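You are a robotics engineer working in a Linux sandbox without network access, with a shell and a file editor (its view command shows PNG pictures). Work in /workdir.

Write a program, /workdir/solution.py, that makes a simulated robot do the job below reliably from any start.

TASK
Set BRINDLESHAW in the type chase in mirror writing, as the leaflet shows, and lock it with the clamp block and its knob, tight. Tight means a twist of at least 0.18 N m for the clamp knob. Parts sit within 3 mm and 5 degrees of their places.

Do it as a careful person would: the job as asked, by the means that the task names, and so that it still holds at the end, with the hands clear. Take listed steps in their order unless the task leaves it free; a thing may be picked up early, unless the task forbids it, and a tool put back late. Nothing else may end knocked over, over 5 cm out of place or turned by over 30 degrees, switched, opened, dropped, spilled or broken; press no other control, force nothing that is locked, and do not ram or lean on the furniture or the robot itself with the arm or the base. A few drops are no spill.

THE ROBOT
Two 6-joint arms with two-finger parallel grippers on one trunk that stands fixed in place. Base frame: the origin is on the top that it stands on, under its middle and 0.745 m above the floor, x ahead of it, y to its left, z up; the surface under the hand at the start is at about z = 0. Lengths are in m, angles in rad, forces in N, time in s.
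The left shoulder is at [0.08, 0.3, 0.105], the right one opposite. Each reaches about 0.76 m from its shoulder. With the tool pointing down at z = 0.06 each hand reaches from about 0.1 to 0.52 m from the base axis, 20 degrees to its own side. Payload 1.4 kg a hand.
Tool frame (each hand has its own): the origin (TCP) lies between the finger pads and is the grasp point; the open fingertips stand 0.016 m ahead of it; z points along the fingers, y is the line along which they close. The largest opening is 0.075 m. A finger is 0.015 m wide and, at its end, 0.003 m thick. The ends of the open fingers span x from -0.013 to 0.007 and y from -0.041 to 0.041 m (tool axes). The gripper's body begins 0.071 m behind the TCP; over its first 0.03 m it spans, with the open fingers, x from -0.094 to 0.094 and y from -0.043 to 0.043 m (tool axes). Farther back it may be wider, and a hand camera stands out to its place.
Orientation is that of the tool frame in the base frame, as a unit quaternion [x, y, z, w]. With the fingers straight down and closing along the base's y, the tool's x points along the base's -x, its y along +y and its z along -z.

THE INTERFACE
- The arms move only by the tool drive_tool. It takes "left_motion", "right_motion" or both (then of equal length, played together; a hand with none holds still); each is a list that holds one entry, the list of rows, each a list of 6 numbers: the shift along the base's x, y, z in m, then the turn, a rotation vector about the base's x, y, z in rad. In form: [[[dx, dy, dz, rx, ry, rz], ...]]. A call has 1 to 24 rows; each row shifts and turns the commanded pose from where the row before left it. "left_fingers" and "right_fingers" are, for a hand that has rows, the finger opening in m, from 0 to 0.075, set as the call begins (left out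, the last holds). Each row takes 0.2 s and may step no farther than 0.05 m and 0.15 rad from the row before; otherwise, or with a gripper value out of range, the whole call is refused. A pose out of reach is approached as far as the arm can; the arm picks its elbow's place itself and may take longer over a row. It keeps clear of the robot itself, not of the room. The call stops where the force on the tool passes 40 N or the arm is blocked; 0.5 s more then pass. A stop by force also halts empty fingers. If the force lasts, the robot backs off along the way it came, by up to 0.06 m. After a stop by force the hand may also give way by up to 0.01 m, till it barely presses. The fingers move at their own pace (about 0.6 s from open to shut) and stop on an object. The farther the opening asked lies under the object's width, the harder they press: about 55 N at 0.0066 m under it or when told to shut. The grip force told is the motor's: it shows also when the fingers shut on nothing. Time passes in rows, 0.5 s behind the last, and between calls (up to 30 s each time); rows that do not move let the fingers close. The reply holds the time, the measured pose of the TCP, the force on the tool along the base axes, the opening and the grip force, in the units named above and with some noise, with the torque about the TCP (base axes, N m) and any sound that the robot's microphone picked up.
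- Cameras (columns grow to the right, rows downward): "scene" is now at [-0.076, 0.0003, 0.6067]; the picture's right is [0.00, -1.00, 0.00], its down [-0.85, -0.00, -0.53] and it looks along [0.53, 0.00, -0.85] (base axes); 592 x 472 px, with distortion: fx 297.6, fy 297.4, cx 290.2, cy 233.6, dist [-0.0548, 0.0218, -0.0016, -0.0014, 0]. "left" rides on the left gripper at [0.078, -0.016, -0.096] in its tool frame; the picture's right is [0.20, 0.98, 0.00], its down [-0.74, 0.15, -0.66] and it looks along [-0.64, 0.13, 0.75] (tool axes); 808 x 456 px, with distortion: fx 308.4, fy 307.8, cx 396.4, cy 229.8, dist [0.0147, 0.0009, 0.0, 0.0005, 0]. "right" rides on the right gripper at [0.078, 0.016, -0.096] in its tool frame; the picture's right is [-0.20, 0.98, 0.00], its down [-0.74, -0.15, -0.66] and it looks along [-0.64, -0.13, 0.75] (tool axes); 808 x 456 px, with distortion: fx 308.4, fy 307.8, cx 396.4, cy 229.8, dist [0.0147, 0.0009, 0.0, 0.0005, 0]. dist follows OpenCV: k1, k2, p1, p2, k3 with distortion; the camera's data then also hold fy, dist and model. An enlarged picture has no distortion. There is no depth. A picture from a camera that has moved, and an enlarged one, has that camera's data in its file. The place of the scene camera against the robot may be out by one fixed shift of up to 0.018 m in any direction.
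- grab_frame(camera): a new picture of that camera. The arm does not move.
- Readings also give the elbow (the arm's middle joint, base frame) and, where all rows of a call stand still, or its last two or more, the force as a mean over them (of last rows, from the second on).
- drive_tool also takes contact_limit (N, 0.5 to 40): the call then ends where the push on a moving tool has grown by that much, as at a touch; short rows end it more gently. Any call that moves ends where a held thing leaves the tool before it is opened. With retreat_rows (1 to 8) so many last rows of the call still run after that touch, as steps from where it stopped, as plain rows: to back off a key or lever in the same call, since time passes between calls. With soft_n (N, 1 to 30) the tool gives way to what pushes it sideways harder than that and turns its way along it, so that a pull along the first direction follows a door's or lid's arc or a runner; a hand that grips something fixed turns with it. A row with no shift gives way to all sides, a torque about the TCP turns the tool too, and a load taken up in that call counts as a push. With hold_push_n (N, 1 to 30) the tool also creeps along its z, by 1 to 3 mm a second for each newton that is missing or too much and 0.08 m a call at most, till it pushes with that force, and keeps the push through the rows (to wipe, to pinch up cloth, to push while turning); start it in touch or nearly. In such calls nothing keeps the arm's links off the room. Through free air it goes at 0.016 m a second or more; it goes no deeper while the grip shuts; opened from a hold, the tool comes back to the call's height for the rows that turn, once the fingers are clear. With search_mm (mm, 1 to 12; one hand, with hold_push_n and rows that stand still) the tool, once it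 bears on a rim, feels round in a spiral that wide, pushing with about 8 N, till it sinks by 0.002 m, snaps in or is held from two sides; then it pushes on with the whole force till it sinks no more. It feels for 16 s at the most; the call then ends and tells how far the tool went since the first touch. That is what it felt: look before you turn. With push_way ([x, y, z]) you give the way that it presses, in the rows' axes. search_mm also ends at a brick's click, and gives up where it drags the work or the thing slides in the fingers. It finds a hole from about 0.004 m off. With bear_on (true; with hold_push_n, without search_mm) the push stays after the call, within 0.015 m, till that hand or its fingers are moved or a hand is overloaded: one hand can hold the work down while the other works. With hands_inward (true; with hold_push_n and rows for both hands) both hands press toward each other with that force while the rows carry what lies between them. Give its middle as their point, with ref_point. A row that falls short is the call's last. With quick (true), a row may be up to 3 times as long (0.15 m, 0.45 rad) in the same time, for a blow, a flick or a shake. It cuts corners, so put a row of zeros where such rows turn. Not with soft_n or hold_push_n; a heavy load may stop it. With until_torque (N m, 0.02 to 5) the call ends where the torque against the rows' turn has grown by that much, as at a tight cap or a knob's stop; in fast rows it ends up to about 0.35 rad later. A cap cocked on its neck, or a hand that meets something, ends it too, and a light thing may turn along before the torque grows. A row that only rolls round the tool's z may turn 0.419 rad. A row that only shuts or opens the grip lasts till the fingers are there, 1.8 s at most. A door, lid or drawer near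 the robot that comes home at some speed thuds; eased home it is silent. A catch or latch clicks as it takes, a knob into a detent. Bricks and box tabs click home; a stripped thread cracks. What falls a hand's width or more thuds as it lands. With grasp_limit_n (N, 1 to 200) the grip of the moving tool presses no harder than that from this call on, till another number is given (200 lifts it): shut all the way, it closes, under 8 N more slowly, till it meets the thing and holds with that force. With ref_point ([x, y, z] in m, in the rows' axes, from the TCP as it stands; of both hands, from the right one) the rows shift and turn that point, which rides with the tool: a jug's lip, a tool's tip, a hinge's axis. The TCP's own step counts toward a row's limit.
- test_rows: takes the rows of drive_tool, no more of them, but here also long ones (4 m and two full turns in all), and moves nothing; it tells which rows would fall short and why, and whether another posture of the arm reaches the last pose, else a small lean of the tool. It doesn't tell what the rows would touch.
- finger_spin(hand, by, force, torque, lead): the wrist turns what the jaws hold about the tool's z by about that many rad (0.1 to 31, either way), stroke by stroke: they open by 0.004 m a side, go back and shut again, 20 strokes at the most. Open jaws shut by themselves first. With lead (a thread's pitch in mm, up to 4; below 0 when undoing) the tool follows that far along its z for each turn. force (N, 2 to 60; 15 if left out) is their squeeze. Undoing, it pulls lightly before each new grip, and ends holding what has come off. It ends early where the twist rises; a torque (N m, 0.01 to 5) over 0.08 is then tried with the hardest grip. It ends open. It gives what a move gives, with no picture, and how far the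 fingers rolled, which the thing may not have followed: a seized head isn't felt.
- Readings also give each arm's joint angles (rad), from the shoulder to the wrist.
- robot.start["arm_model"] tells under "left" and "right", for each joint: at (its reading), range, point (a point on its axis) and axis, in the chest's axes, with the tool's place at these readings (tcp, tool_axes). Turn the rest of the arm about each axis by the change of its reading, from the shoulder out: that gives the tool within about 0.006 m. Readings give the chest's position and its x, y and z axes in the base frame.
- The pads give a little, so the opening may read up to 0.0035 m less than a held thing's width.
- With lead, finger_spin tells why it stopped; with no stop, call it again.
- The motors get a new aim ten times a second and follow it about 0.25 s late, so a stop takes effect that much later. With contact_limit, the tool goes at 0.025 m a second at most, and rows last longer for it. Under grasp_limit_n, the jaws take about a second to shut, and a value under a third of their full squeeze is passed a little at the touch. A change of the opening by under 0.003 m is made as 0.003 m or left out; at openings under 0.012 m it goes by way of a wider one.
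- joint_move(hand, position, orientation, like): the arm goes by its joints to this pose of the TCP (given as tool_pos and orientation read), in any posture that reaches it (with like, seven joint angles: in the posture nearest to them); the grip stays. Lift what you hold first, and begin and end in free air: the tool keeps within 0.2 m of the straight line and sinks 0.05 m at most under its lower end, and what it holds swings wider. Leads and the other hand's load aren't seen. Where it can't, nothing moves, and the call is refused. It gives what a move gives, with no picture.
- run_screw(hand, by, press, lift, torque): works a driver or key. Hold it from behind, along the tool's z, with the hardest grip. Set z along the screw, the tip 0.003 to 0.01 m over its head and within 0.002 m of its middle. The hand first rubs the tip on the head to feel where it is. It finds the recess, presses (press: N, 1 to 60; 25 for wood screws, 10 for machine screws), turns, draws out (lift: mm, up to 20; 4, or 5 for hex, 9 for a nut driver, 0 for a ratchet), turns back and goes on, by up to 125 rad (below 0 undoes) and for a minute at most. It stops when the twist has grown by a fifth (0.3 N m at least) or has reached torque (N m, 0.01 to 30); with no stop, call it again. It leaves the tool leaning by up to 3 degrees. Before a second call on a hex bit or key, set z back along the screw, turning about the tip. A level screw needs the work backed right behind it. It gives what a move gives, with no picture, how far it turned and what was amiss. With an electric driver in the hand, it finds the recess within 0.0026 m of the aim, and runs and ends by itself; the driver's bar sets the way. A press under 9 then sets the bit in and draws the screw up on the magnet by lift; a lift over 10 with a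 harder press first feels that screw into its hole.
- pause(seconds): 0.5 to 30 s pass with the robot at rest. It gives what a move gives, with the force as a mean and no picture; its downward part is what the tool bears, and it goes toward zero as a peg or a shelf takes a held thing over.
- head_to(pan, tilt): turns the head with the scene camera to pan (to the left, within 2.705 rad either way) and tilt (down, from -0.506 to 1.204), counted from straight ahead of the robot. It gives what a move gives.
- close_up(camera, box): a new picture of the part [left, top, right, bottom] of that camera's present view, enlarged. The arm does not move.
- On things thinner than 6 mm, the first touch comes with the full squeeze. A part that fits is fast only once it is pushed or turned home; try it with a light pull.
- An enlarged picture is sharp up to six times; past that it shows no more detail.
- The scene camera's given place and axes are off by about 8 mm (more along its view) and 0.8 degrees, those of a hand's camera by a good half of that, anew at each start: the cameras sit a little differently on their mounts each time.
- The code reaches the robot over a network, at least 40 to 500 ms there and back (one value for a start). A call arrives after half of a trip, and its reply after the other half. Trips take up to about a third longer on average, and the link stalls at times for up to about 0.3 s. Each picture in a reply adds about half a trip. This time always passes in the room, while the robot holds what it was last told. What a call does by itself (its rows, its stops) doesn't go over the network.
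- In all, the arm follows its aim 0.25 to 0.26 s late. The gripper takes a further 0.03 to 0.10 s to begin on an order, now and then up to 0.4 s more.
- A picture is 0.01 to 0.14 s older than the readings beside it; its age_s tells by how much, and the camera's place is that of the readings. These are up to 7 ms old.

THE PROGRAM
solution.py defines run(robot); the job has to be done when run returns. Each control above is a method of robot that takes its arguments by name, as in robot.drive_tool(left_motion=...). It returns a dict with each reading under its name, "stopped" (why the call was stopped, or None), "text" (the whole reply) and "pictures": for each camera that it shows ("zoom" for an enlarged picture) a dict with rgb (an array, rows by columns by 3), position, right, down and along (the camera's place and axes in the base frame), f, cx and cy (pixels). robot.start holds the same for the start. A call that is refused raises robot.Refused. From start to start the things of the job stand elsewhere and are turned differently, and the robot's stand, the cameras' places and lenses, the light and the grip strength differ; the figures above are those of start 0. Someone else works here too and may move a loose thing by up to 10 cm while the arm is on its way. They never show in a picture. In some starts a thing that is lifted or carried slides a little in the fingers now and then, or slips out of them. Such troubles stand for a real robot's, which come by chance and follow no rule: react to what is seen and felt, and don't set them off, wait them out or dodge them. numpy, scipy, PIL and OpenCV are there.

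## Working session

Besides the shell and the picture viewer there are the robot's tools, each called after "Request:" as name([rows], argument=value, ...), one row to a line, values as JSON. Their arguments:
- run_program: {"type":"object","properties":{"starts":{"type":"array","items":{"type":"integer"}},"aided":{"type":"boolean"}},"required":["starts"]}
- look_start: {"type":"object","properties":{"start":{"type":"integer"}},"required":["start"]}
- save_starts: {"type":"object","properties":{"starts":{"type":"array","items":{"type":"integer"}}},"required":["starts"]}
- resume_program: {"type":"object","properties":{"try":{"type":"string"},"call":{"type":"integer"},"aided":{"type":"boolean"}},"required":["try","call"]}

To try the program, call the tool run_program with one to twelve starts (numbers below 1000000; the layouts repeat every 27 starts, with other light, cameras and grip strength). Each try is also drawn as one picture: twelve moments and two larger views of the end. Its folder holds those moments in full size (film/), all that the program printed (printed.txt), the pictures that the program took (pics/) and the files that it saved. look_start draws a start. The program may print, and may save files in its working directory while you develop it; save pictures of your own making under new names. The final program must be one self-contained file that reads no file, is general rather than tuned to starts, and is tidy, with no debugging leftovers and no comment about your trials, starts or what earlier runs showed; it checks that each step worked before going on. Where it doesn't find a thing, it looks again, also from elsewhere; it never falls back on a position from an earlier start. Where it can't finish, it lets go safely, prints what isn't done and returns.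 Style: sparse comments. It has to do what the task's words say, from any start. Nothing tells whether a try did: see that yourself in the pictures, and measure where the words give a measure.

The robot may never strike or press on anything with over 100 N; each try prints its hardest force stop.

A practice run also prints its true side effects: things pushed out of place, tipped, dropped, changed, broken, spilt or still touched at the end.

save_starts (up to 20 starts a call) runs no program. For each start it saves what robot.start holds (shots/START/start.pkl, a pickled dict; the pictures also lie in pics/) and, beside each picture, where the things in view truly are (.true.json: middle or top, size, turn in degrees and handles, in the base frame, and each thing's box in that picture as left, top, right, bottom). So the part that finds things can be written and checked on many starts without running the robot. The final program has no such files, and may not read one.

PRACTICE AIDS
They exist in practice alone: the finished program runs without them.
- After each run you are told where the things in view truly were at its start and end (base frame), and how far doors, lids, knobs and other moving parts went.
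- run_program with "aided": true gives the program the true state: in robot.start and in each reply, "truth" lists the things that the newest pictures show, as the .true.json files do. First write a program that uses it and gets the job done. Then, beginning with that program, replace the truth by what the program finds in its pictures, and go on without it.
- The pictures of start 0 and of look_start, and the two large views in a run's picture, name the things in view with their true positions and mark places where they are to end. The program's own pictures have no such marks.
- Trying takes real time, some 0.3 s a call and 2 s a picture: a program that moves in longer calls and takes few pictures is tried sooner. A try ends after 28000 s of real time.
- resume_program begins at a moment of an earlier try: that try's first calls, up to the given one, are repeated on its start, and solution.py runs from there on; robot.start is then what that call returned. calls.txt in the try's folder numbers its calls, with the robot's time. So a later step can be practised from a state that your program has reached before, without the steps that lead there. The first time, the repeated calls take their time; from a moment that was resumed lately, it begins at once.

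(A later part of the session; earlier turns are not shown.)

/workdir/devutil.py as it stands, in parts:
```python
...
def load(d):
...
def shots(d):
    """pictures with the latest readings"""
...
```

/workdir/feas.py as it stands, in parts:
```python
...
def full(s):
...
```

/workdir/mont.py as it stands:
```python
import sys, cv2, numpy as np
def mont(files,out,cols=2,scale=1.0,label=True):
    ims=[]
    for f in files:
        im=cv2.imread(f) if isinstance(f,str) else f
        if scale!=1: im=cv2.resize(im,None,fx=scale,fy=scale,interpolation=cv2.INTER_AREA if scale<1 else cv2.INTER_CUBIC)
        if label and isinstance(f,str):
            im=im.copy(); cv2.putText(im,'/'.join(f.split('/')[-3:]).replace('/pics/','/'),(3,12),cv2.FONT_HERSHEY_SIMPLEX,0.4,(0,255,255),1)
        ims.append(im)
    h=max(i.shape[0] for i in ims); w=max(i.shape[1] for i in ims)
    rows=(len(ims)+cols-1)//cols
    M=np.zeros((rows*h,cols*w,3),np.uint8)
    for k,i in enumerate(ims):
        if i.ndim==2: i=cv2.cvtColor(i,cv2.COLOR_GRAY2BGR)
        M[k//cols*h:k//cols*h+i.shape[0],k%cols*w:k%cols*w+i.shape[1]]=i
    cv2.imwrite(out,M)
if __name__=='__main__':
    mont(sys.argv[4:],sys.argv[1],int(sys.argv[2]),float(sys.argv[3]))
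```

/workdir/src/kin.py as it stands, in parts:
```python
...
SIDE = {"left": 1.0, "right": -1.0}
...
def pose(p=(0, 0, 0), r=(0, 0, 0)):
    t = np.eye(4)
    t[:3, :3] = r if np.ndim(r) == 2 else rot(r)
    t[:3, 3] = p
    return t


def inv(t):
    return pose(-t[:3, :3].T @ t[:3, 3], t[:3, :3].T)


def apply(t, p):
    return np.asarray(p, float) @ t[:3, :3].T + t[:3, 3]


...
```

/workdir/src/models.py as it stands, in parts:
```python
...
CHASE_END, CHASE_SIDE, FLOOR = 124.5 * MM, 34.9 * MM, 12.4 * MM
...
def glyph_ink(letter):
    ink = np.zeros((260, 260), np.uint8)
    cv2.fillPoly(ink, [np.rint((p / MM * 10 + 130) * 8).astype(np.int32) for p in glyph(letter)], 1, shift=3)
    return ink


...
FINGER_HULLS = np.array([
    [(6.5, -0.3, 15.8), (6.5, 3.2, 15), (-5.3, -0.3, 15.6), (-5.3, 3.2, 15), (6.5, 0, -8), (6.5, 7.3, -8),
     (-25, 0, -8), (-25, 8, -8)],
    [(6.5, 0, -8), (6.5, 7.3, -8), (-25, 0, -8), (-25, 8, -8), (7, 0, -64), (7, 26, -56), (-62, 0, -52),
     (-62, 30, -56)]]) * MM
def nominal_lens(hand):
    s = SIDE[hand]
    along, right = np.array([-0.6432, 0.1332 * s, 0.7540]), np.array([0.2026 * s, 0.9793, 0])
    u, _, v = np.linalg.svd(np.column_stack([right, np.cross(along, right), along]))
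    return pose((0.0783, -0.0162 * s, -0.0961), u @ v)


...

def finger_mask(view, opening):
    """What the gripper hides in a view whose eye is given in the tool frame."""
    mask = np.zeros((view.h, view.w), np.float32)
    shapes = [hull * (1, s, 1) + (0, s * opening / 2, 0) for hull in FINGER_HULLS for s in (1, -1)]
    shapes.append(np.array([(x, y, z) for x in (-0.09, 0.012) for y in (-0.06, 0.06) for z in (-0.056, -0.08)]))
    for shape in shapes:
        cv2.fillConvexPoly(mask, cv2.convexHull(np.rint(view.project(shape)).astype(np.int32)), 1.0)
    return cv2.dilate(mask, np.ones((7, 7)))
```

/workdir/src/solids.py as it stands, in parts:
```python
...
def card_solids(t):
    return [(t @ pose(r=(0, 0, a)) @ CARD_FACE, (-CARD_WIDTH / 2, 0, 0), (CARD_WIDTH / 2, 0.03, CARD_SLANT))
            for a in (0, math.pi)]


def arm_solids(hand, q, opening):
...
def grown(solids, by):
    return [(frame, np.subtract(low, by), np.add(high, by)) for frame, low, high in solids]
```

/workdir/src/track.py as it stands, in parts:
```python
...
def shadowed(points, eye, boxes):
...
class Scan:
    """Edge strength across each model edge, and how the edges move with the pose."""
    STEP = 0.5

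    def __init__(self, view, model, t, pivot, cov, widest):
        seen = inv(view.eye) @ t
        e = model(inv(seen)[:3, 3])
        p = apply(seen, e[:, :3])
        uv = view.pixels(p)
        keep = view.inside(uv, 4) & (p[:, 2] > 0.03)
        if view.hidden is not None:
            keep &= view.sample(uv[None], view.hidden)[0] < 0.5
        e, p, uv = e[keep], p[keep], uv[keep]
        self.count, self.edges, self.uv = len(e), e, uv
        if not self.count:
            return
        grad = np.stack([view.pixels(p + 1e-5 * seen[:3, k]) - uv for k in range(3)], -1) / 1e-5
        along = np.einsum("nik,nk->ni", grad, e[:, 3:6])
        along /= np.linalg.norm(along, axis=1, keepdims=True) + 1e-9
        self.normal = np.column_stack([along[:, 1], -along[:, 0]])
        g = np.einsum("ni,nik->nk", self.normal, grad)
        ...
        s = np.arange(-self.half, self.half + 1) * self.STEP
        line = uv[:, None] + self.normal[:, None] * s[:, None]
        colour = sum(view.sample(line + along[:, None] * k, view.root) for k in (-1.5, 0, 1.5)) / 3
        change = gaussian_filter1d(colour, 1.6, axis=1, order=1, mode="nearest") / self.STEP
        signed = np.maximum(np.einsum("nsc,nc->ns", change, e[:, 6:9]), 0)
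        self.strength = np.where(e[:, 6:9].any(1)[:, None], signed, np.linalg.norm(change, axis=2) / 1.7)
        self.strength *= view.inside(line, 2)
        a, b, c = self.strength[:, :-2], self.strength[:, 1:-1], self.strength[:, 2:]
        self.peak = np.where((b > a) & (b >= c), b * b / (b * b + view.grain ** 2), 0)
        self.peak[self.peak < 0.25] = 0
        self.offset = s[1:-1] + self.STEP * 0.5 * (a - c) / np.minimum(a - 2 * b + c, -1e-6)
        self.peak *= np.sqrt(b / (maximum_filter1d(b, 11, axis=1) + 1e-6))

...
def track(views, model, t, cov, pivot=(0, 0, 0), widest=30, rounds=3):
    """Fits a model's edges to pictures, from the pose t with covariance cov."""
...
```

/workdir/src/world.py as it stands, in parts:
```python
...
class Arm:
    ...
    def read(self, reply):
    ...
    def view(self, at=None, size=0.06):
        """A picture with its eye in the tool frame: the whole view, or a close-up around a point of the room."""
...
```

View /workdir/v/a.png

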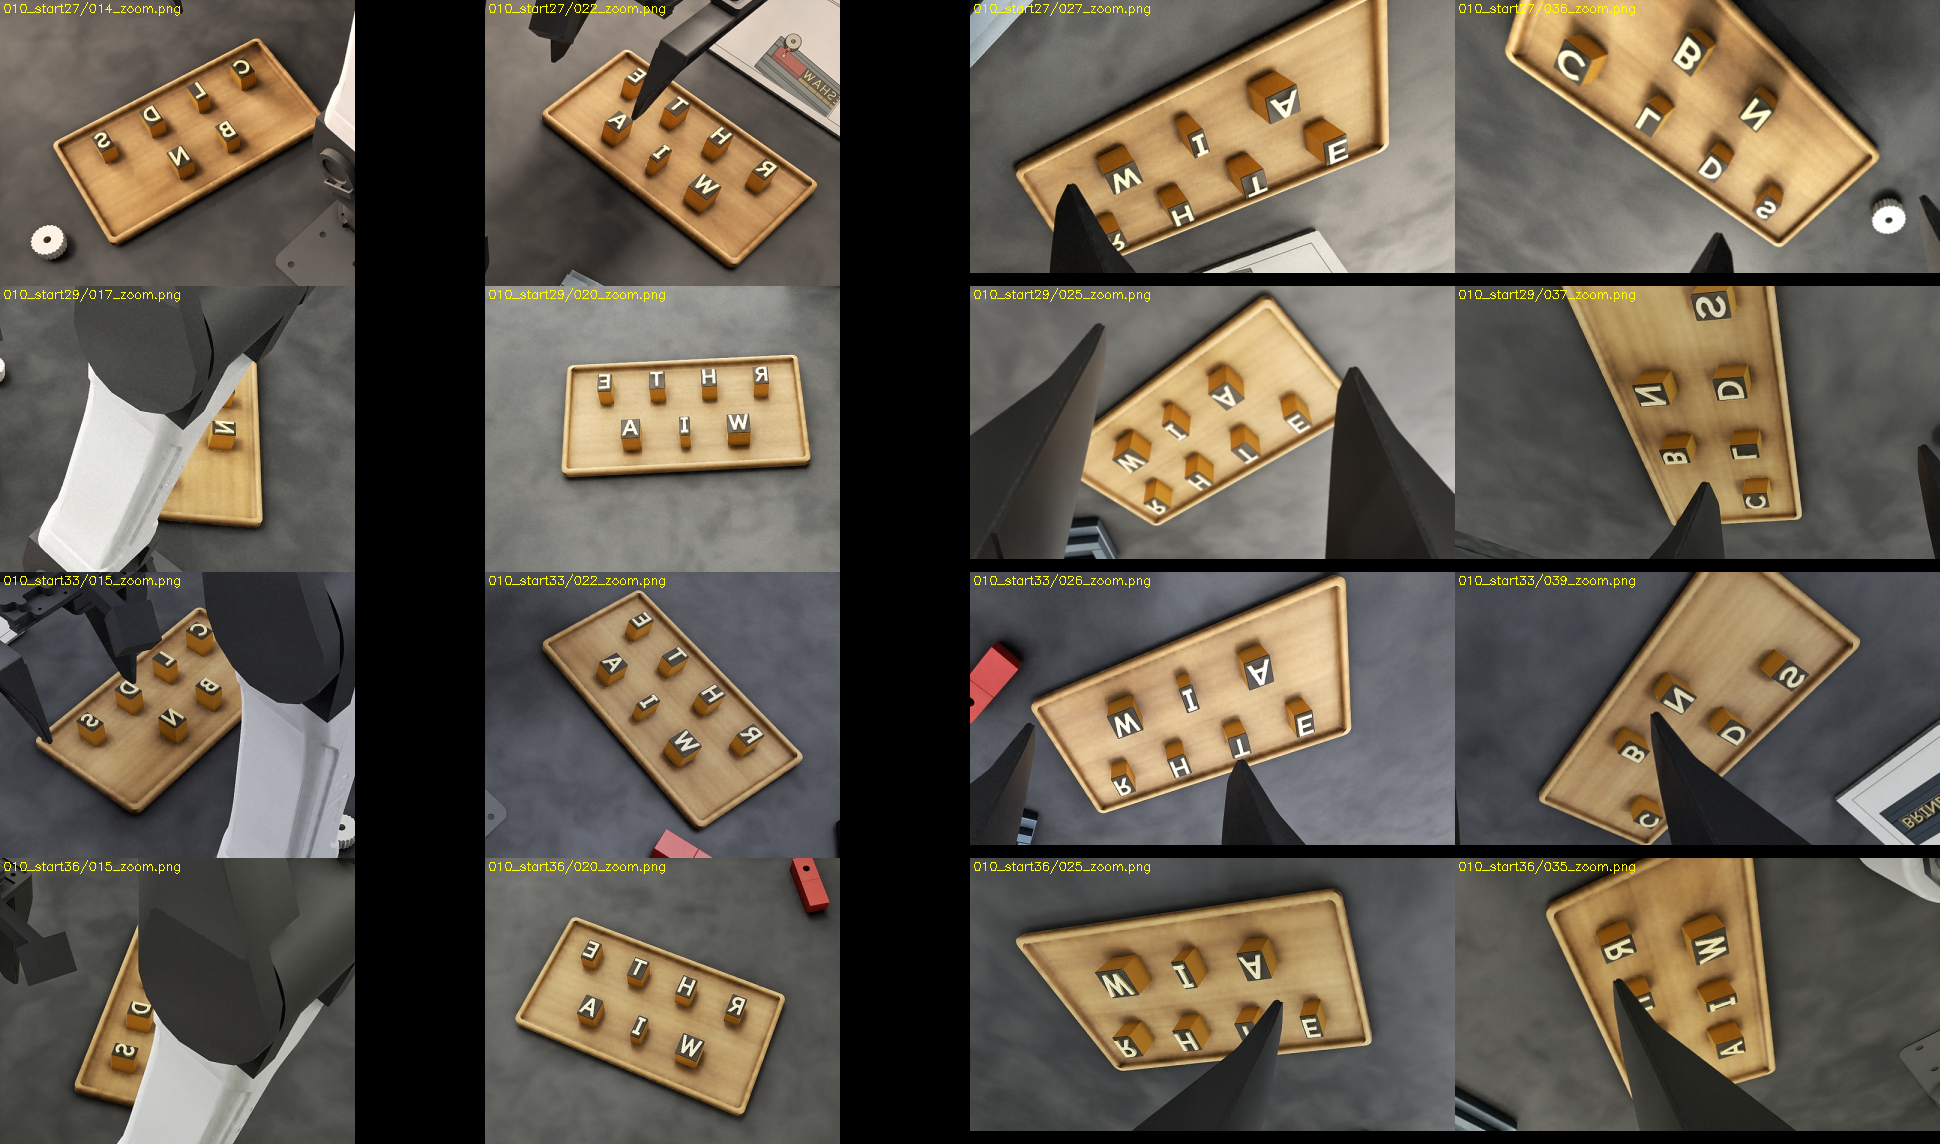

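```bash
cd /workdir && cp -r src src_old && cat > src/view.py <<'E'


class View:
    """A picture, seen from where its camera is believed to be."""

    def __init__(self, pic, camera):
        self.camera = camera
        self.rgb = np.asarray(pic["rgb"], np.float32)
        self.root = np.sqrt(self.rgb + 8)
        self.h, self.w = self.rgb.shape[:2]
        self.f = np.array([pic["f"], pic.get("fy", pic["f"])])
        self.c = np.array([pic["cx"], pic["cy"]])
        self.dist = np.array(pic.get("dist", np.zeros(5)), float)
        self.hidden = np.zeros((self.h, self.w), np.float32)

    @property
    def eye(self):
        return self.camera.eye

    def pixels(self, p):
        z = np.maximum(p[..., 2], 1e-3)
        x, y = p[..., 0] / z, p[..., 1] / z
        k1, k2, p1, p2 = self.dist[:4]
        r = np.minimum(x * x + y * y, 4.0)
        g = 1 + k1 * r + k2 * r * r
        return np.stack([x * g + 2 * p1 * x * y + p2 * (r + 2 * x * x),
                         y * g + p1 * (r + 2 * y * y) + 2 * p2 * x * y], -1) * self.f + self.c

    def project(self, p):
        return self.pixels(apply(inv(self.eye), p))

    def on_level(self, uv, z):
        k = np.array([[self.f[0], 0, self.c[0]], [0, self.f[1], self.c[1]], [0, 0, 1]])
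        xy = cv2.undistortPoints(np.asarray(uv, float).reshape(-1, 1, 2), k, self.dist).reshape(-1, 2)
        eye = self.eye
        d = np.column_stack([xy, np.ones(len(xy))]) @ eye[:3, :3].T
        return eye[:3, 3] + d * ((z - eye[2, 3]) / np.minimum(d[:, 2], -1e-3))[:, None]

    def inside(self, uv, margin=0.0):
        u, v = uv[..., 0], uv[..., 1]
        return (u > margin) & (u < self.w - 1 - margin) & (v > margin) & (v < self.h - 1 - margin)

    def sample(self, uv, image):
        uv = np.clip(uv, -1e4, 1e4).astype(np.float32)
        return cv2.remap(image, uv[..., 0], uv[..., 1], cv2.INTER_LINEAR)

    def colours(self, points, blur=0.0):
        """The colours at a grid of points in the room, and which of them are in view."""
        uv = self.project(points)
        rgb = cv2.GaussianBlur(self.rgb, (0, 0), blur) if blur > 0.5 else self.rgb
        return self.sample(uv, rgb), self.inside(uv, 1) & (self.sample(uv, self.hidden) < 0.5)

    def hide(self, solids):
        uv = np.stack(np.meshgrid(np.arange(2, self.w, 5), np.arange(2, self.h, 5)), -1)
        hit = shadowed(self.on_level(uv, 0.02), self.eye[:3, 3], solids).reshape(uv.shape[:2])
        self.hidden = np.maximum(self.hidden, cv2.resize(hit.astype(np.float32), (self.w, self.h)))
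E
python3 - <<'E'
s=open('/workdir/src/track.py').read()
s=s.replace("""        keep = view.inside(uv, 4) & (p[:, 2] > 0.03)
        if view.hidden is not None:
            keep &= view.sample(uv[None], view.hidden)[0] < 0.5
""","""        keep = view.inside(uv, 4) & (p[:, 2] > 0.03)
        if keep.any():
            keep &= view.sample(uv[None], view.hidden)[0] < 0.5
""").replace("view.grain","self.GRAIN").replace("    STEP = 0.5\n","    STEP, GRAIN = 0.5, 0.06\n")
open('/workdir/src/track.py','w').write(s)
s=open('/workdir/src/models.py').read()
i=s.index('def finger_mask')
s=s[:i]+'''def finger_mask(view, tool, opening):
    mask = np.zeros((view.h, view.w), np.float32)
    shapes = [hull * (1, s, 1) + (0, s * opening / 2, 0) for hull in FINGER_HULLS for s in (1, -1)]
    shapes.append(np.array([(x, y, z) for x in (-0.09, 0.012) for y in (-0.06, 0.06) for z in (-0.056, -0.08)]))
    for shape in shapes:
        cv2.fillConvexPoly(mask, cv2.convexHull(np.rint(view.project(apply(tool, shape))).astype(np.int32)), 1.0)
    return cv2.dilate(mask, np.ones((5, 5)))
'''
open('/workdir/src/models.py','w').write(s)
E
cat > dev.py <<'E'
from devutil import *
import time
from mont import mont
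for f in 'kin view track models solids find'.split():
    if os.path.exists(f'src/{f}.py'): exec(compile(open(f'src/{f}.py').read(),f'src/{f}.py','exec'))
class Cam:
    def __init__(s,pic):
        u,_,v=np.linalg.svd(np.column_stack([pic['right'],pic['down'],pic['along']])); s.eye=pose(pic['position'],u@v)
def tpose(t): return pose((*t['centre'][:2],t['foot_top_z'][0]),(0,0,math.radians(t['yaw'])))
def short(n):
    n=n.split(); return n[1].upper() if n[0]=='letter' else n[0] if n[-1]=='tray' else n[-1]
def qof(r,h): return np.delete(r[h+'_joint angles'],2)
def mkview(p,card=None,grow=0.025):
    v=View(p,Cam(p)); r=p['read']; S=grown(MAST,0.012)
    for h in SIDE:
        A=arm_solids(h,qof(r,h),r[h+'_gripper_width'])
        if h==p['cam']:
            v.hidden=finger_mask(v,v.eye@inv(nominal_lens(h)),r[h+'_gripper_width']); A=A[:5]
        S+=grown(A,grow)
    if card is not None: S+=grown(card_solids(card),0.005)
    v.hide(S); return v
def alltruth(d):
    T={}
    for n,name,args,r in load(d):
        for t in r.get('truth') or []: T[short(t['name'])]=tpose(t)
    return T
STARTS=[27,28,29,30,31,32,33,34,35,36,38,39]
E
cat > an11.py <<'E'
exec(open('dev.py').read())
ims=[]
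for s in STARTS[:8]:
    d=f'runs/010_start{s}'; T=alltruth(d)
    for p in shots(d):
        if p['note'] and p['note']['tag']=='zoom' and p['cam']=='scene' and p['kind']=='zoom' and 'chase' in p['note']['name']:
            v=View(p,Cam(p)); x,y=np.meshgrid(np.arange(-.15,.15,.0007),np.arange(.06,-.06,-.0007))
            c,ok=v.colours(apply(T['chase'],np.stack([x,y,x*0+FLOOR],-1)))
            ims.append(np.ascontiguousarray(c[:,:,::-1].astype(np.uint8)))
mont(ims,'v/a.png',3,1.0)
E
python3 an11.py
```

```text
(no output)
```

View /workdir/v/a.png

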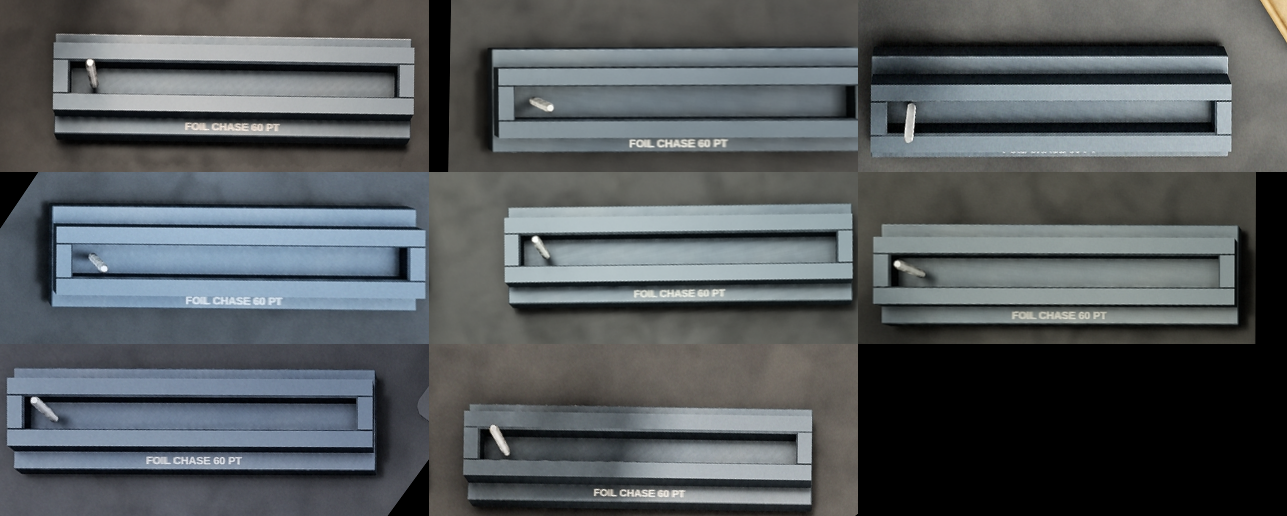

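```bash
cd /workdir && cat > src/find.py <<'E'


class Ground:
    """A picture laid flat on one level of the room."""

    def __init__(self, view, z, step, middle=(0.1, 0.0), half=0.76):
        self.step, self.low = step, np.asarray(middle[:2]) - half
        s = np.arange(int(2 * half / step) + 1) * step
        x, y = np.meshgrid(self.low[0] + s, self.low[1] + s)
        shrink = step * view.f[0] / max(view.eye[2, 3], 0.05)
        self.rgb, self.seen = view.colours(np.stack([x, y, np.full_like(x, z)], -1), 0.3 * shrink)
        self.seen &= np.hypot(x - view.eye[0, 3], y - view.eye[1, 3]) < 2.6 * view.eye[2, 3]

    def tint(self, weights):
        return self.rgb @ np.float32(weights) / (self.rgb.sum(2) + 40)

    def usual(self, feature):
        return np.median(feature[self.seen]) if self.seen.any() else 0.0

    def peaks(self, feature, patches, angles, least, count=3):
        """Poses at which the patches (weight, x range, y range) best agree with a feature that runs from -1 to 1."""
        reach = max(math.hypot(max(map(abs, xs)), max(map(abs, ys))) for _, xs, ys in patches)
        s = np.arange(-int(reach / self.step) - 1, int(reach / self.step) + 2) * self.step
        x, y = np.meshgrid(s, s)
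        feature = np.float32(np.clip(feature, -1, 1) * self.seen)
        best, turn = np.full(feature.shape, -1, np.float32), np.zeros(feature.shape)
        for a in angles:
            u, v = x * math.cos(a) + y * math.sin(a), y * math.cos(a) - x * math.sin(a)
            kernel = np.zeros_like(x)
            for weight, xs, ys in patches:
                part = np.clip(np.minimum(np.minimum(u - xs[0], xs[1] - u), np.minimum(v - ys[0], ys[1] - v))
                               / self.step + 0.5, 0, 1)
                kernel += part * (weight - kernel)
            score = cv2.filter2D(feature, -1, np.float32(kernel / np.abs(kernel).sum()), borderType=cv2.BORDER_CONSTANT)
            turn[score > best] = a
            best = np.maximum(best, score)
        found = []
        while len(found) < count and best.max() > least:
            i, j = np.unravel_index(best.argmax(), best.shape)
            found.append((float(best[i, j]), pose((*(self.low + self.step * np.array([j, i])), 0), (0, 0, turn[i, j]))))
            cv2.circle(best, (int(j), int(i)), len(s) // 3, -1, -1)
        return found


def both(half):
    return -half, half


def spot_block(view, **where):
    g = Ground(view, 0.015, 3 * MM, **where)
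    patches = ((-0.3, both(0.043), both(0.026)), (1, both(0.031), both(0.013)))
    return g.peaks((g.tint((1, -2, 1)) - 0.09) / 0.05, patches, np.radians(np.arange(0, 180, 7.5)), 0.15)


def spot_knob(view, **where):
    g = Ground(view, KNOB_H, 2.5 * MM, **where)
    light = np.log(g.rgb.min(2) + 10)
    around = cv2.morphologyEx(light, cv2.MORPH_OPEN, np.ones((17, 17)))
    patches = ((-0.25, both(0.026), both(0.026)), (0, both(0.017), both(0.017)), (1, both(0.011), both(0.011)))
    plain = np.abs(g.tint((1, 0, -1))) < 0.1
    return g.peaks(np.where(plain, (light - around - 0.4) / 0.2, -1), patches, (0, math.pi / 4), 0.45)


def spot_chase(view, **where):
    g = Ground(view, 0.02, 4 * MM, **where)
    blue = g.tint((-1, 0, 1))
    patches = ((-0.7, both(0.145), both(0.055)), (0, both(0.128), both(0.04)), (1, both(0.124), both(0.033)),
               (0.2, both(0.113), both(0.012)))
    return g.peaks((blue - g.usual(blue) - 0.022) / 0.018, patches, np.radians(np.arange(0, 180, 4)), 0.2, 2)


def spot_card(view, **where):
    g = Ground(view, 0.0, 6 * MM, **where)
    light = np.log(g.rgb.min(2) + 10)
    patches = ((-1, both(0.26), (-0.03, 0.02)), (1, both(0.21), (0, 0.03)))
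    found = g.peaks((light - g.usual(light) - 0.45) / 0.15, patches, np.radians(np.arange(0, 360, 3)), 0.3)
    return [(score, t @ pose((0, CARD_FOOT, 0))) for score, t in found if apply(inv(t), view.eye[:3, 3])[1] < 0]


def spot_warm(view, **where):
    """Middles and sizes of the patches of wood or brass, the largest first."""
    g = Ground(view, 0.015, 3 * MM, **where)
    warm = g.tint((1, 0, -1))
    mask = g.seen & (warm > min(g.usual(warm), 0.05) + 0.09) & (g.tint((1, -2, 1)) < 0.07) & (g.rgb.max(2) > 70)
    _, _, stats, _ = cv2.connectedComponentsWithStats(cv2.morphologyEx(np.uint8(mask), cv2.MORPH_CLOSE, np.ones((7, 7))))
    return [(np.r_[g.low + g.step * (box[:2] + box[2:4] / 2), 0.015], g.step * box[2:4].max() / 2)
            for box in sorted(stats[1:], key=lambda box: -box[4]) if box[4] >= 12]


@lru_cache(None)
def type_patterns():
    x, y = np.meshgrid(np.arange(-14.0, 15), np.arange(-14.0, 15))
    names, inks, masks = [], [], []
    for letter in GLYPHS:
        ink = cv2.GaussianBlur(np.float32(glyph_ink(letter)), (0, 0), 7)
        for a in np.radians(np.arange(0, 360, 7.5)):
            u, v = x * math.cos(a) + y * math.sin(a), y * math.cos(a) - x * math.sin(a)
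            mask = (np.abs(u) < WIDTH[letter] / MM / 2 + 1) & (np.abs(v) < DEPTH / MM / 2)
            shape = cv2.remap(ink, np.float32(10 * u + 130), np.float32(10 * v + 130), cv2.INTER_LINEAR)
            shape = (shape - shape[mask].mean()) * mask
            names.append((letter, a))
            inks.append(shape.ravel() / np.linalg.norm(shape))
            masks.append(mask.ravel())
    return names, np.float32(inks).T, np.float32(masks).T


def read_type(view, z, middle, half):
    """The letters that stand face up on the level z around a point: (score, letter, pose)."""
    g = Ground(view, z + FACE, MM, middle, half + 0.02)
    light = np.sqrt(g.rgb[..., 2] + 10)
    ink = cv2.morphologyEx(light, cv2.MORPH_TOPHAT, cv2.getStructuringElement(cv2.MORPH_ELLIPSE, (7, 7))) * g.seen
    dense = cv2.GaussianBlur(ink, (0, 0), 4.5)
    dense[:20], dense[-20:], dense[:, :20], dense[:, -20:] = 0, 0, 0, 0
    tops = np.argwhere((dense == cv2.dilate(dense, np.ones((13, 13)))) & (dense > 0.45))
    names, inks, masks = type_patterns()
    found = []
    for i, j in sorted(tops, key=lambda p: -dense[tuple(p)])[:14]:
        cuts = np.lib.stride_tricks.sliding_window_view(ink[i - 19:i + 20, j - 19:j + 20], (29, 29)).reshape(121, -1)
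        energy = cuts ** 2 @ masks - (cuts @ masks) ** 2 / masks.sum(0)
        match = cuts @ inks
        score = match / np.sqrt(energy + 30) * (match / match.max()) ** 0.4 if match.max() > 0 else match
        k, n = np.unravel_index(np.nan_to_num(score).argmax(), score.shape)
        at = g.low + MM * np.array([j + k % 11 - 5, i + k // 11 - 5])
        found.append((float(score[k, n]), names[n][0], pose((*at, z), (0, 0, names[n][1]))))
    return sorted(found, key=lambda f: -f[0])
E
cat > an12.py <<'E'
exec(open('dev.py').read())
import warnings; warnings.simplefilter('ignore')
yaw=lambda t: math.degrees(math.atan2(t[1,0],t[0,0]))
good=[];bad=[];t0=time.time();n=0
for s in STARTS:
    d=f'runs/010_start{s}'; T=alltruth(d)
    for p in shots(d):
        if p['note'] and p['note']['tag']=='zoom' and p['kind']=='zoom' and 'tray' in p['note']['name']:
            v=mkview(p,T.get('leaflet'),0.0); c=T[short(p['note']['name'])][:3,3]
            F=read_type(v,0.004,c,0.15); n+=1
            line=''
            for sc,L,t in F:
                if sc<0.45: continue
                ok=L in T and np.linalg.norm((t-T[L])[:2,3])<0.045 and abs((yaw(t)-yaw(T[L])+90)%180-90)<20
                if ok and L not in 'IHSN' and abs((yaw(t)-yaw(T[L])+180)%360-180)>20: ok=False
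                (good if ok else bad).append(sc); line+=f" {L}{'' if ok else '!'}{sc*100:.0f}"
            print(s,p['cam'][0],line)
print((time.time()-t0)/n, np.percentile(good,[0,5,20,50]), sorted(bad)[-8:])
E
OMP_NUM_THREADS=1 python3 an12.py
```

```text
27 s  C96 S92 B92 D91 L91 N85 L!80 I!74 L!72 I!72 L!71 I!71 L!70 L!70
27 s  W95 R94 I93 T92 H91 A86 L!74 L!73 I!68 L!67 L!48
27 l  E93 H92 A91 W91 T88 I86 L!83 T!70 A!65 T!65 I!63 T!56 T!54 A!47
27 r  D95 C95 L92 B92 S89 N88 L!79 L!78 I!73 L!73 L!70 L!70 L!70 I!70
28 s  S93 D89 B89 N83 L!79 L!78 L76 C!75 I!74 I!73 I!73 I!72 I!71 I!71
28 s  T92 A90 R90 H89 W88 I86 L!78 I!74 I!73 I!71 I!71 T!71 I!70 R!68
28 l  A93 W92 H92 T91 E90 I89 L!85 I!70 I!68 I!68 I!68 L!65
29 s  I!70 L!70 I!67
29 s  W92 E91 T90 A90 R90 I86 H86 L!81 L!80 T!73 I!73 I!70 I!70 I!70
29 l  A94 T91 T!84 E83 W82 L!82 H81 L!80 R78 I!73 L!71 I!71 I!70 I!61
29 r  S92 N91 C90 C90 D87 B85 L82 I!75 I!75 I!74 I!74 I!74 I!74 I!72
30 s  S95 N88 B87 C!86 L!80 L80 L!77 L!76 I!75 I!72 I!72 I!71 I!70 I!70
30 s  R94 W93 H87 L!81 L!79 I!73 I!71 I!70 L!68 L!67 L!67
30 l  A92 H92 W91 R91 I90 E90 T82 L!74 L!72 I!70 I!69 L!67 I!66 L!55
30 r  D91 S90 B88 N87 C84 C84 L!80 L78 I!72 L!71 L!69 I!69 L!68 L!56
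31 s  S93 N93 D91 B88 L!79 L!79 L!76 I!75 I!73 I!72 I!72 I!72 I!72 I!66
31 s  R96 T95 I92 W90 H87 L!84 L!78 I!74 I!72 I!71 I!71 L!69 L!68 L!67
31 r  C95 N94 D93 B93 L90 S89 L!80 L!74 I!69
32 s  S93 C92 L92 D89 N89 B88 L!82 L!81 L!76 L!75 I!72 I!72 I!70 I!69
32 s  A!72
32 l  W90 T88 R88 I87 H83 L!73 L!69 T!65 T!59 L!58
32 r  D96 S95 N94 B90 C90 L86 L!81 L!76 L!74 I!72 L!72 I!71 I!71 L!67
33 s  L!78 I!71 I!69 L!58 T!56
33 s  A92 T92 W91 I91 R91 H91 E88 L!80 L!79 I!72 I!72 I!72 I!70 I!70
33 l  A93 W92 E92 H91 I91 R88 L!81 L!79 T!73 I!72 T72 I!72 I!71 L!71
33 r  S91 D90 B87 C86 C85 N83 L!81 L!80 I!75 I!74 I!72 L!71 I!71 I!67
34 s  D94 S93 C93 B93 L91 N89 L!83 L!78 I!72 I!72 I!71 I!71 I!70 I!69
34 s  L!79 I!66
34 l  C95 S94 N90 C!88 B84 L82 T!78 I!73 I!73 I!72 I!72 I!71 I!71 I!71
34 l  I95 A94 R94 W93 T93 E92 H92 L!80 L!77 I!76 I!74 I!73 I!73 I!72
34 r  C95 L94 B94 D94 S91 N87 L!82 I!73 L!72 I!72 I!71 I!71 I!70 I!69
35 s  C94 S94 N93 D92 L92 B89 L!76 I!76 I!75 I!74 I!73 I!73 I!72 I!67
35 s  T94 I94 A93 E93 W92 R92 H91 L!82 L!81 I!72 I!71 I!70 I!70 I!70
35 l  E94 W92 H91 R90 T88 I87 A84 L!83 L!82 I!71 I!71 I!71 I!69 I!66
35 r  L93 C88 B88 S88 D88 L!83 I!75 L!75 I!74 I!72 I!72 I!72 I!72 A!66
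36 s  I!74
36 s  H96 E95 W94 I93 A93 T92 R91 L!83 L!81 L!75 I!73 I!72 I!72 I!72
36 l  A92 I90 W90 E87 H84 R83 L!82 L!82 L!82 L!77 I!74 I!73 I!73 I!73
36 r  R95 I93 W92 L!82 L!81 A79 I!74 I!73 I!72 I!72 I!72 I!71 I!70 T!59
36 r  S95 N92 C!87 C87 B86 L86 L!78 L!74 I!73 I!72 I!71 I!70 I!70 I!70
38 s  L!82 I!75 I!73 I!70 I!69 I!67
38 s  A93 W91 R90 I89 T89 H88 E87 L!78 L!78 I!73 I!73 T!73 I!71 I!70
38 l  A94 T89 W89 I88 E88 H78 R78 L!78 L!78 L!74 I!74 I!70 I!69 I!69
38 r  N92 B91 D90 S89 I!74 I!73 I!73 I!72 I!72 I!71 I!71 I!71 L70 L!65
39 s  N94 L94 D92 B92 S91 C90 L!85 L!79 L!78 I!73 I!73 L!69 I!68 L!63
39 s 
39 l  I96 W94 T94 R93 E89 H87 L!85 I!74 I!73 I!73 I!73 I!73 I!72 I!72
39 r  B95 L95 C92 D91 N87 S76 L!75 L!71 L!70 L!70 L!70 L!68 L!66 A!66
0.17589257657527924 [0.7029 0.8224 0.8734 0.9098] [0.8382493257522583, 0.841273307800293, 0.8457919359207153, 0.850753664970398, 0.8539916276931763, 0.8580532670021057, 0.8703627586364746, 0.8812854886054993]
```

```bash
cd /workdir && python3 - <<'E'
s=open('src/find.py').read()
i=s.index('@lru_cache(None)\ndef type_patterns')
s=s[:i]+'''@lru_cache(None)
def type_patterns():
    x, y = np.meshgrid(np.arange(-14.0, 15), np.arange(-14.0, 15))
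    names, inks, masks = [], [], []
    for letter in GLYPHS:
        ink = cv2.GaussianBlur(np.float32(glyph_ink(letter)), (0, 0), 7)
        for a in np.radians(np.arange(0, 360, 7.5)):
            u, v = x * math.cos(a) + y * math.sin(a), y * math.cos(a) - x * math.sin(a)
            mask = (np.abs(u) < WIDTH[letter] / MM / 2 + 1) & (np.abs(v) < DEPTH / MM / 2)
            shape = cv2.remap(ink, np.float32(10 * u + 130), np.float32(10 * v + 130), cv2.INTER_LINEAR)
            shape = (shape - shape[mask].mean()) * mask
            names.append((letter, a))
            inks.append(shape.ravel() / np.linalg.norm(shape))
            masks.append(mask.ravel())
    return names, np.float32(inks).T, np.float32(masks).T


def read_type(view, z, middle, half):
    """The letters that stand face up on the level z around a point: (score, letter, pose), the surest first."""
    g = Ground(view, z + FACE, MM, middle, half + 0.02)
    light = np.sqrt(g.rgb[..., 2] + 10)
    ink = cv2.morphologyEx(light, cv2.MORPH_TOPHAT, cv2.getStructuringElement(cv2.MORPH_ELLIPSE, (7, 7))) * g.seen
    warm = g.tint((1, 0, -1))
    ink *= np.clip((0.22 - warm) / 0.08, 0, 1)
    dense = cv2.GaussianBlur(ink, (0, 0), 4.5)
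    dense[:20], dense[-20:], dense[:, :20], dense[:, -20:] = 0, 0, 0, 0
    tops = np.argwhere((dense == cv2.dilate(dense, np.ones((13, 13)))) & (dense > 0.45))
    names, inks, masks = type_patterns()
    found = []
    for i, j in sorted(tops, key=lambda p: -dense[tuple(p)])[:14]:
        cuts = np.lib.stride_tricks.sliding_window_view(ink[i - 19:i + 20, j - 19:j + 20], (29, 29)).reshape(121, -1)
        energy = np.maximum(cuts ** 2 @ masks - (cuts @ masks) ** 2 / masks.sum(0), 0)
        match = np.maximum(cuts @ inks, 1e-3)
        score = match / np.sqrt(energy + 30) * (match / match.max()) ** 0.4
        k, n = np.unravel_index(score.argmax(), score.shape)
        i, j = i + k // 11 - 5, j + k % 11 - 5
        shoulder = (inks[:, n] < 0).reshape(29, 29); face=(inks[:, n] > 0.04).reshape(29, 29)
        cut=lambda a:a[i - 14:i + 15, j - 14:j + 15]
        found.append((float(score[k, n]), names[n][0], pose((*(g.low + MM * np.array([j, i])), z), (0, 0, names[n][1])),
           (np.median(cut(warm)[shoulder]),np.median(cut(warm)[face]),np.median(cut(g.rgb[...,0])[shoulder])/np.median(cut(g.rgb[...,0])[face]), match[k,n], (cut(warm)>0.25).mean())))
    return sorted(found, key=lambda f: -f[0])
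'''
open('src/find.py','w').write(s)
s=open('an12.py').read()
s=s.replace("for sc,L,t in F","for sc,L,t,x in F").replace(".append(sc)",".append((sc,*x))").replace("            print(s,p['cam'][0],line)\n","            if '!' in line: print(s,p['cam'][0],' '.join(w for w in line.split() if '!' in w or int(w[1:])<80))\n")
s=s[:s.index('print((time')]+"print(len(good),len(bad)); print(np.percentile(good,[0,2,10,50,90,98,100],axis=0)); bad=np.array(bad); print(bad[np.argsort(-bad[:,0])[:25]])"
open('an12.py','w').write(s)
E
OMP_NUM_THREADS=1 python3 an12.py
```

```text
27 s L!68 L!67 L!66 L!66 L!66 L!65 L!65 L!64
27 s L!70 L!66 T!64 L!51 R!45
27 l T!69 T!65 L!64 T!56 T!54 A!47
27 r L!78 L!73 L!70 L!69 L!69 L!68 L!68 L!66
28 s C!75 L!72 L!69 L!68 L!68 L!67 L!66 L!66 I!65
28 s L!78 L!73 R!68 L!68 L!67 I!66 I!65 I!62
28 l L!64
29 s L!69 I!69 L!66 T!64 L!64
29 s L!81 L!81 L!76 L!70 I!69 I!69 I!69
29 l T!84 L!82 L!80 R78 I!73 L!71 I!70 L!70 I!61
29 r I!75 I!75 I!75 I!74 I!74 I!74 I!67
30 s C!86 L!78 L!77 L!76 I!74 I!73 I!72 I!71 I!70 I!70
30 s L!81 L!79 I!73 I!71 I!70 L!68 L!67 L!66
30 l L!73 L!73 I!70 I!69 L!67 I!66 T!56
30 r L!80 L!70 L!70 I!69 L!69 L!68 L!56
31 s L!78 L!69 I!69 I!69 L!67 L!66 I!66 L!65 T!60 L!59
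31 s L!84 L!77 L!68 L!65 L!65 L!63
31 r L!82 L!70 L!67 L!64
32 s L!76 L!64 L!63 L!63 L!62 L!62
32 s A!73
32 l L!76 I!69 L!65
32 r L!69 L!60
33 s L!71 I!65 T!57 L!51
33 s L!81 L!80 L!79 I!70 L!70 L!70 L!68
33 l L!79 L!76 L!74 T72 I!71 I!71 I!71 L!64
33 r L!82 L!79 I!74 I!73 I!71 I!69 L!69 L!68 L!67
34 s L!79 L!74 L!70 I!69 L!68 I!67 I!66 I!65
34 s L!82
34 l C!88 T!73 T!70 I!70 I!69 I!68 L!68 L!67 L!67
34 l L!81 L!80 I!77 I!71 I!71 I!69 I!68
34 r L!81 L!80 I!71 I!70 A!68 L!68 L!67 L!66
35 s L!76 L!76 I!75 I!72 I!72 I!72 I!71
35 s L!84 L!71 I!70 L!70 L!69 L!69 L!68
35 l L!81 L!76 L!70 L!70 L!70 L!69 L!63
35 r L!74 T!74 I!73 I!71 I!69 I!68 I!68 I!66 A!66
36 s T!69 L!65
36 s L!82 L!79 L!79 I!71 I!71 L!70 I!70
36 l L!83 L!82 L!82 L!76 I!73 I!73 I!72 I!70
36 r L!81 A79 L!79 L!70 I!68 I!68 L!67 L!65 L!65 L!63 T!59
36 r C!87 L!74 T!72 L!69 L!68 L!68 L!67 L!67 L!66
38 s L!83 I!73 I!73 I!69 I!68 I!66 L!66
38 s L!79 L!79 L!75 T!73 I!73 I!73 I!71
38 l H79 L!78 R78 L!75 I!73 L!71 I!70 I!69 L!67
38 r L!74 I!72 I!72 I!71 I!71 L70 L!70 L!70 L!70 T!64
39 s L!80 L!79 I!72 I!72 L!69 I!68 L!66 L!63
39 l L!85 I!73 I!73 I!72 T!71 L!71 I!70 L!70
39 r L!80 L!77 S76 L!69 I!69 L!69 L!68 T!66 A!64
241 316
[[ 0.7048  0.0229  0.0012  0.2447 22.5249  0.0333]
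 [ 0.785   0.0388  0.0031  0.2829 24.9534  0.0416]
 [ 0.852   0.0652  0.0113  0.327  30.9365  0.0737]
 [ 0.9111  0.1213  0.0493  0.4052 41.6577  0.17  ]
 [ 0.9443  0.1666  0.083   0.5492 50.4208  0.2473]
 [ 0.9548  0.181   0.0925  0.6162 54.5522  0.3208]
 [ 0.9625  0.1886  0.1112  0.728  61.2996  0.503 ]]
[[ 0.879   0.1608  0.0884  0.4699 39.879   0.1486]
 [ 0.8706  0.1615  0.0805  0.4132 42.1906  0.2033]
 [ 0.8586  0.0809  0.0356  0.5357 38.4389  0.1344]
 [ 0.8482  0.2282  0.135   0.6436 20.9306  0.088 ]
 [ 0.8421  0.1347  0.0428  0.8172 22.8872  0.1998]
 [ 0.8415  0.2013  0.1263  0.5815 18.504   0.0785]
 [ 0.8406  0.211   0.1153  0.5413 17.6125  0.1189]
 [ 0.8294  0.1814  0.1366  0.7751 18.5201  0.0012]
 [ 0.8271  0.1569  0.1181  0.7162 20.2122  0.    ]
 [ 0.8243  0.1864  0.1394  0.6586 15.6538  0.1023]
 [ 0.8227  0.1749  0.1062  0.5959 21.7687  0.0749]
 [ 0.8224  0.1709  0.1309  0.6618 18.3777  0.0155]
 [ 0.8224  0.1994  0.1283  0.5171 21.4677  0.0773]
 [ 0.8209  0.1952  0.1445  0.5657 21.1472  0.0975]
 [ 0.8193  0.2203  0.136   0.6923 19.5789  0.1141]
 [ 0.8182  0.1575  0.1159  0.9209 15.1193  0.0333]
 [ 0.8134  0.2078  0.0939  0.5674 16.1508  0.1106]
 [ 0.8133  0.1789  0.1131  0.5646 17.3361  0.0678]
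 [ 0.8132  0.2265  0.1601  0.6849 14.7946  0.1213]
 [ 0.8107  0.1358  0.1322  0.9022 16.2533  0.0571]
 [ 0.8101  0.1992  0.1532  0.6565 17.348   0.1153]
 [ 0.8096  0.1555  0.0839  0.5674 17.81    0.0012]
 [ 0.8083  0.2028  0.135   0.6731 19.2505  0.1367]
 [ 0.808   0.194   0.1348  0.5519 18.5741  0.0916]
 [ 0.804   0.2002  0.1599  0.7276 14.7976  0.0987]]
```

```bash
cd /workdir && python3 - <<'E'
s=open('src/find.py').read()
i=s.index('@lru_cache(None)\ndef type_patterns')
s=s[:i]+'''@lru_cache(None)
def type_patterns():
    x, y = np.meshgrid(np.arange(-14.0, 15), np.arange(-14.0, 15))
    names, inks, masks = [], [], []
    for letter in GLYPHS:
        ink = cv2.GaussianBlur(np.float32(glyph_ink(letter)), (0, 0), 7)
        for a in np.radians(np.arange(0, 360, 7.5)):
            u, v = x * math.cos(a) + y * math.sin(a), y * math.cos(a) - x * math.sin(a)
            mask = (np.abs(u) < WIDTH[letter] / MM / 2 - 0.3) & (np.abs(v) < DEPTH / MM / 2 - 0.7)
            shape = cv2.remap(ink, np.float32(10 * u + 130), np.float32(10 * v + 130), cv2.INTER_LINEAR)
            shape = (shape - shape[mask].mean()) * mask
            names.append((letter, a))
            inks.append(shape.ravel() / np.linalg.norm(shape))
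            masks.append(mask.ravel())
    return names, np.float32(inks).T, np.float32(masks).T


def read_type(view, z, middle, half):
    """The letters that stand face up on the level z around a point: (score, letter, pose), the surest first."""
    g = Ground(view, z + FACE, MM, middle, half + 0.02)
    light = np.sqrt(g.rgb[..., 1] + g.rgb[..., 2] + 20)
    ink = cv2.morphologyEx(light, cv2.MORPH_TOPHAT, cv2.getStructuringElement(cv2.MORPH_ELLIPSE, (7, 7))) * g.seen
    dense = cv2.GaussianBlur(ink, (0, 0), 4.5)
    dense[:20], dense[-20:], dense[:, :20], dense[:, -20:] = 0, 0, 0, 0
    tops = np.argwhere((dense == cv2.dilate(dense, np.ones((13, 13)))) & (dense > 0.6))
    names, inks, masks = type_patterns()
    found = []
    for i, j in sorted(tops, key=lambda p: -dense[tuple(p)])[:16]:
        cuts = np.lib.stride_tricks.sliding_window_view(light[i - 19:i + 20, j - 19:j + 20] - 15, (29, 29))
        cuts = cuts.reshape(121, -1)
        energy = np.maximum(cuts ** 2 @ masks - (cuts @ masks) ** 2 / masks.sum(0), 0)
        match = np.maximum(cuts @ inks, 1e-3)
        score = match / np.sqrt(energy + 150) * (match / match.max()) ** 0.3
        k, n = np.unravel_index(score.argmax(), score.shape)
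        at = g.low + MM * np.array([j + k % 11 - 5, i + k // 11 - 5])
        found.append((float(score[k, n]), names[n][0], pose((*at, z), (0, 0, names[n][1])),(match[k,n],dense[i,j])))
    return sorted(found, key=lambda f: -f[0])
'''
open('src/find.py','w').write(s)
s=open('an12.py').read()
s=s.replace("if '!' in w or int(w[1:])<80","if int(w[-2:])>68 and '!' in w or '!' not in w and int(w[1:])<75")
open('an12.py','w').write(s)
E
OMP_NUM_THREADS=1 python3 an12.py | grep -v ' [slr] $'
```

```text
27 s L!82 L!78 I!71 I!70 I!69
27 l L!74
27 r L!81 L!74 I!70 I!69
28 s C!75 L!75 I!70 I!69
28 s L!76 I!71 I!70 I!70 I!69 I!69
28 l T!72 I!69
29 s L!78
29 l L!77 I73
29 r L!71 I!71 I!70 I!70
30 s L!73 I!72 T!71 I!70 I!69 I!69 I!69 I!69 I!69
30 s L!77
30 r I!72 I!70 I!69 I!69 I!69
31 s L!80
32 s L!81 I!70 I!70
32 r L!81 I!70 I!70
33 s N72
33 s L!78 L!76 I!69 I!69
33 l L!78 L!74 I!70 I!69
33 r T!72 T!71 I!71 I!70 I!69
34 s I!72 I!72 L!71 I!71 I!69
34 s T!73
34 l L!73
34 r I!70
35 s L!71
35 s L!77
35 l L!78 L!77 I!70 A!69
35 r L!71 I!70 I!69
36 s L!77 L!76 I!70 I!70 I!70 I!69
36 l L!76 L!73 I!70
36 r L!72 I!70 I!70 I!69 I!69
36 r L!77 I!72 I!71 I!71 I!71 I!71 I!70 I!70 I!70
38 s L!69
38 s L!74
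38 l I72
38 r I!73 I!71 I!71 I!71 I!71 I!71 I!70 I!70 I!69
39 s L!78 L!72
39 l I!70 I!70 I!70 I!69 I!69 I!69
39 r L!80 I!70
246 404
[[ 0.7226 28.6786  1.6809]
 [ 0.7737 38.2936  2.0309]
 [ 0.8126 43.8898  2.4203]
 [ 0.8766 56.3056  3.5967]
 [ 0.9175 66.7179  4.671 ]
 [ 0.9373 75.9556  5.1727]
 [ 0.9478 80.7986  5.7478]]
[[ 0.8162 43.2524  1.7049]
 [ 0.813  49.3427  1.2931]
 [ 0.8109 41.8147  1.7024]
 [ 0.8072 44.9286  2.0907]
 [ 0.8014 40.035   1.8034]
 [ 0.8011 40.7429  1.7873]
 [ 0.7827 37.1256  1.5529]
 [ 0.7816 41.6081  1.9369]
 [ 0.7796 39.0061  1.7806]
 [ 0.7787 44.6641  1.9425]
 [ 0.7765 37.9418  1.8427]
 [ 0.7757 40.1874  1.49  ]
 [ 0.773  35.7214  1.9751]
 [ 0.7722 29.3433  1.8697]
 [ 0.7711 35.0433  2.2612]
 [ 0.7701 36.8857  2.0921]
 [ 0.7664 35.0752  1.8984]
 [ 0.7652 36.8077  1.5961]
 [ 0.7626 34.6576  1.7012]
 [ 0.7612 34.1249  2.0873]
 [ 0.7572 35.9966  2.1477]
 [ 0.7563 37.3157  1.6972]
 [ 0.7495 52.9412  2.2222]
 [ 0.7459 32.7491  2.1357]
 [ 0.7442 37.8973  1.7116]]
```

```bash
cd /workdir && python3 - <<'E'
s=open('src/find.py').read()
i=s.index('def read_type')
s=s[:i]+'''def read_type(view, z, middle, half):
    """The letters that stand face up on the level z around a point: (score, letter, pose), the surest first."""
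    g = Ground(view, z + FACE, MM, middle, half + 0.02)
    red, blue = np.sqrt(g.rgb[..., 0] + 10), np.sqrt(g.rgb[..., 2] + 10)
    ink = cv2.morphologyEx(blue, cv2.MORPH_TOPHAT, cv2.getStructuringElement(cv2.MORPH_ELLIPSE, (7, 7))) * g.seen
    dense = cv2.GaussianBlur(ink, (0, 0), 4.5)
    dense[:20], dense[-20:], dense[:, :20], dense[:, -20:] = 0, 0, 0, 0
    tops = np.argwhere((dense == cv2.dilate(dense, np.ones((13, 13)))) & (dense > 0.7))
    names, inks, masks = type_patterns()
    found = []
    for i, j in sorted(tops, key=lambda p: -dense[tuple(p)])[:14]:
        score = 1.0
        for image in (ink, red - 11):
            cuts = np.lib.stride_tricks.sliding_window_view(image[i - 19:i + 20, j - 19:j + 20], (29, 29)).reshape(121, -1)
            energy = np.maximum(cuts ** 2 @ masks - (cuts @ masks) ** 2 / masks.sum(0), 0)
            match = np.maximum(cuts @ inks, 1e-3)
            score = score * match / np.sqrt(energy + 100) * (match / match.max()) ** 0.3
        k, n = np.unravel_index(score.argmax(), score.shape)
        at = g.low + MM * np.array([j + k % 11 - 5, i + k // 11 - 5])
        found.append((float(score[k, n]), names[n][0], pose((*at, z), (0, 0, names[n][1])),(match[k,n],dense[i,j])))
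    return sorted(found, key=lambda f: -f[0])
'''
open('src/find.py','w').write(s)
s=open('an12.py').read()
s=s.replace(">68",">52").replace("<75","<62").replace("sc<0.45","sc<0.3")
open('an12.py','w').write(s)
E
OMP_NUM_THREADS=1 python3 an12.py | grep -v ' [slr] $' | head -48
```

```text
27 s L!58
27 l I59
27 r L!56
28 s L56
28 s I61 E36
29 s I61
29 l W61 E60 H56 L!53 R50 I47
30 s C54
30 r C61 C60 L59
31 s L!57
32 s L!58
32 l H61 I57 A36
33 s L!56
33 l T59 L!56
34 l B61 L58
35 l L!54
36 s L!53
36 l I57
36 r A56
38 l R52 H52 I50
38 r L46
39 s L!55
39 l E51
39 r S48
249 269
[[ 0.3575 17.7024  0.9617]
 [ 0.496  21.6749  1.4465]
 [ 0.6102 27.1071  1.7096]
 [ 0.7287 37.4239  2.5776]
 [ 0.8042 44.7977  3.2942]
 [ 0.8419 52.0185  3.6845]
 [ 0.8881 54.4136  4.0579]]
[[ 0.5796 29.4988  1.1335]
 [ 0.579  26.35    0.9534]
 [ 0.5672 23.1913  1.0028]
 [ 0.5574 27.9306  1.0919]
 [ 0.5561 22.9406  1.0262]
 [ 0.5552 25.7548  1.0305]
 [ 0.5547 20.8196  1.03  ]
 [ 0.5352 23.2805  1.128 ]
 [ 0.5303 21.5201  1.3322]
 [ 0.5298 19.5356  0.8938]
 [ 0.5212 20.7565  1.0828]
 [ 0.5154 21.0378  0.8384]
 [ 0.4979 20.7794  1.0166]
 [ 0.4948 21.4648  1.0979]
 [ 0.4929 22.2753  1.2351]
 [ 0.4859 19.2657  1.2308]
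```

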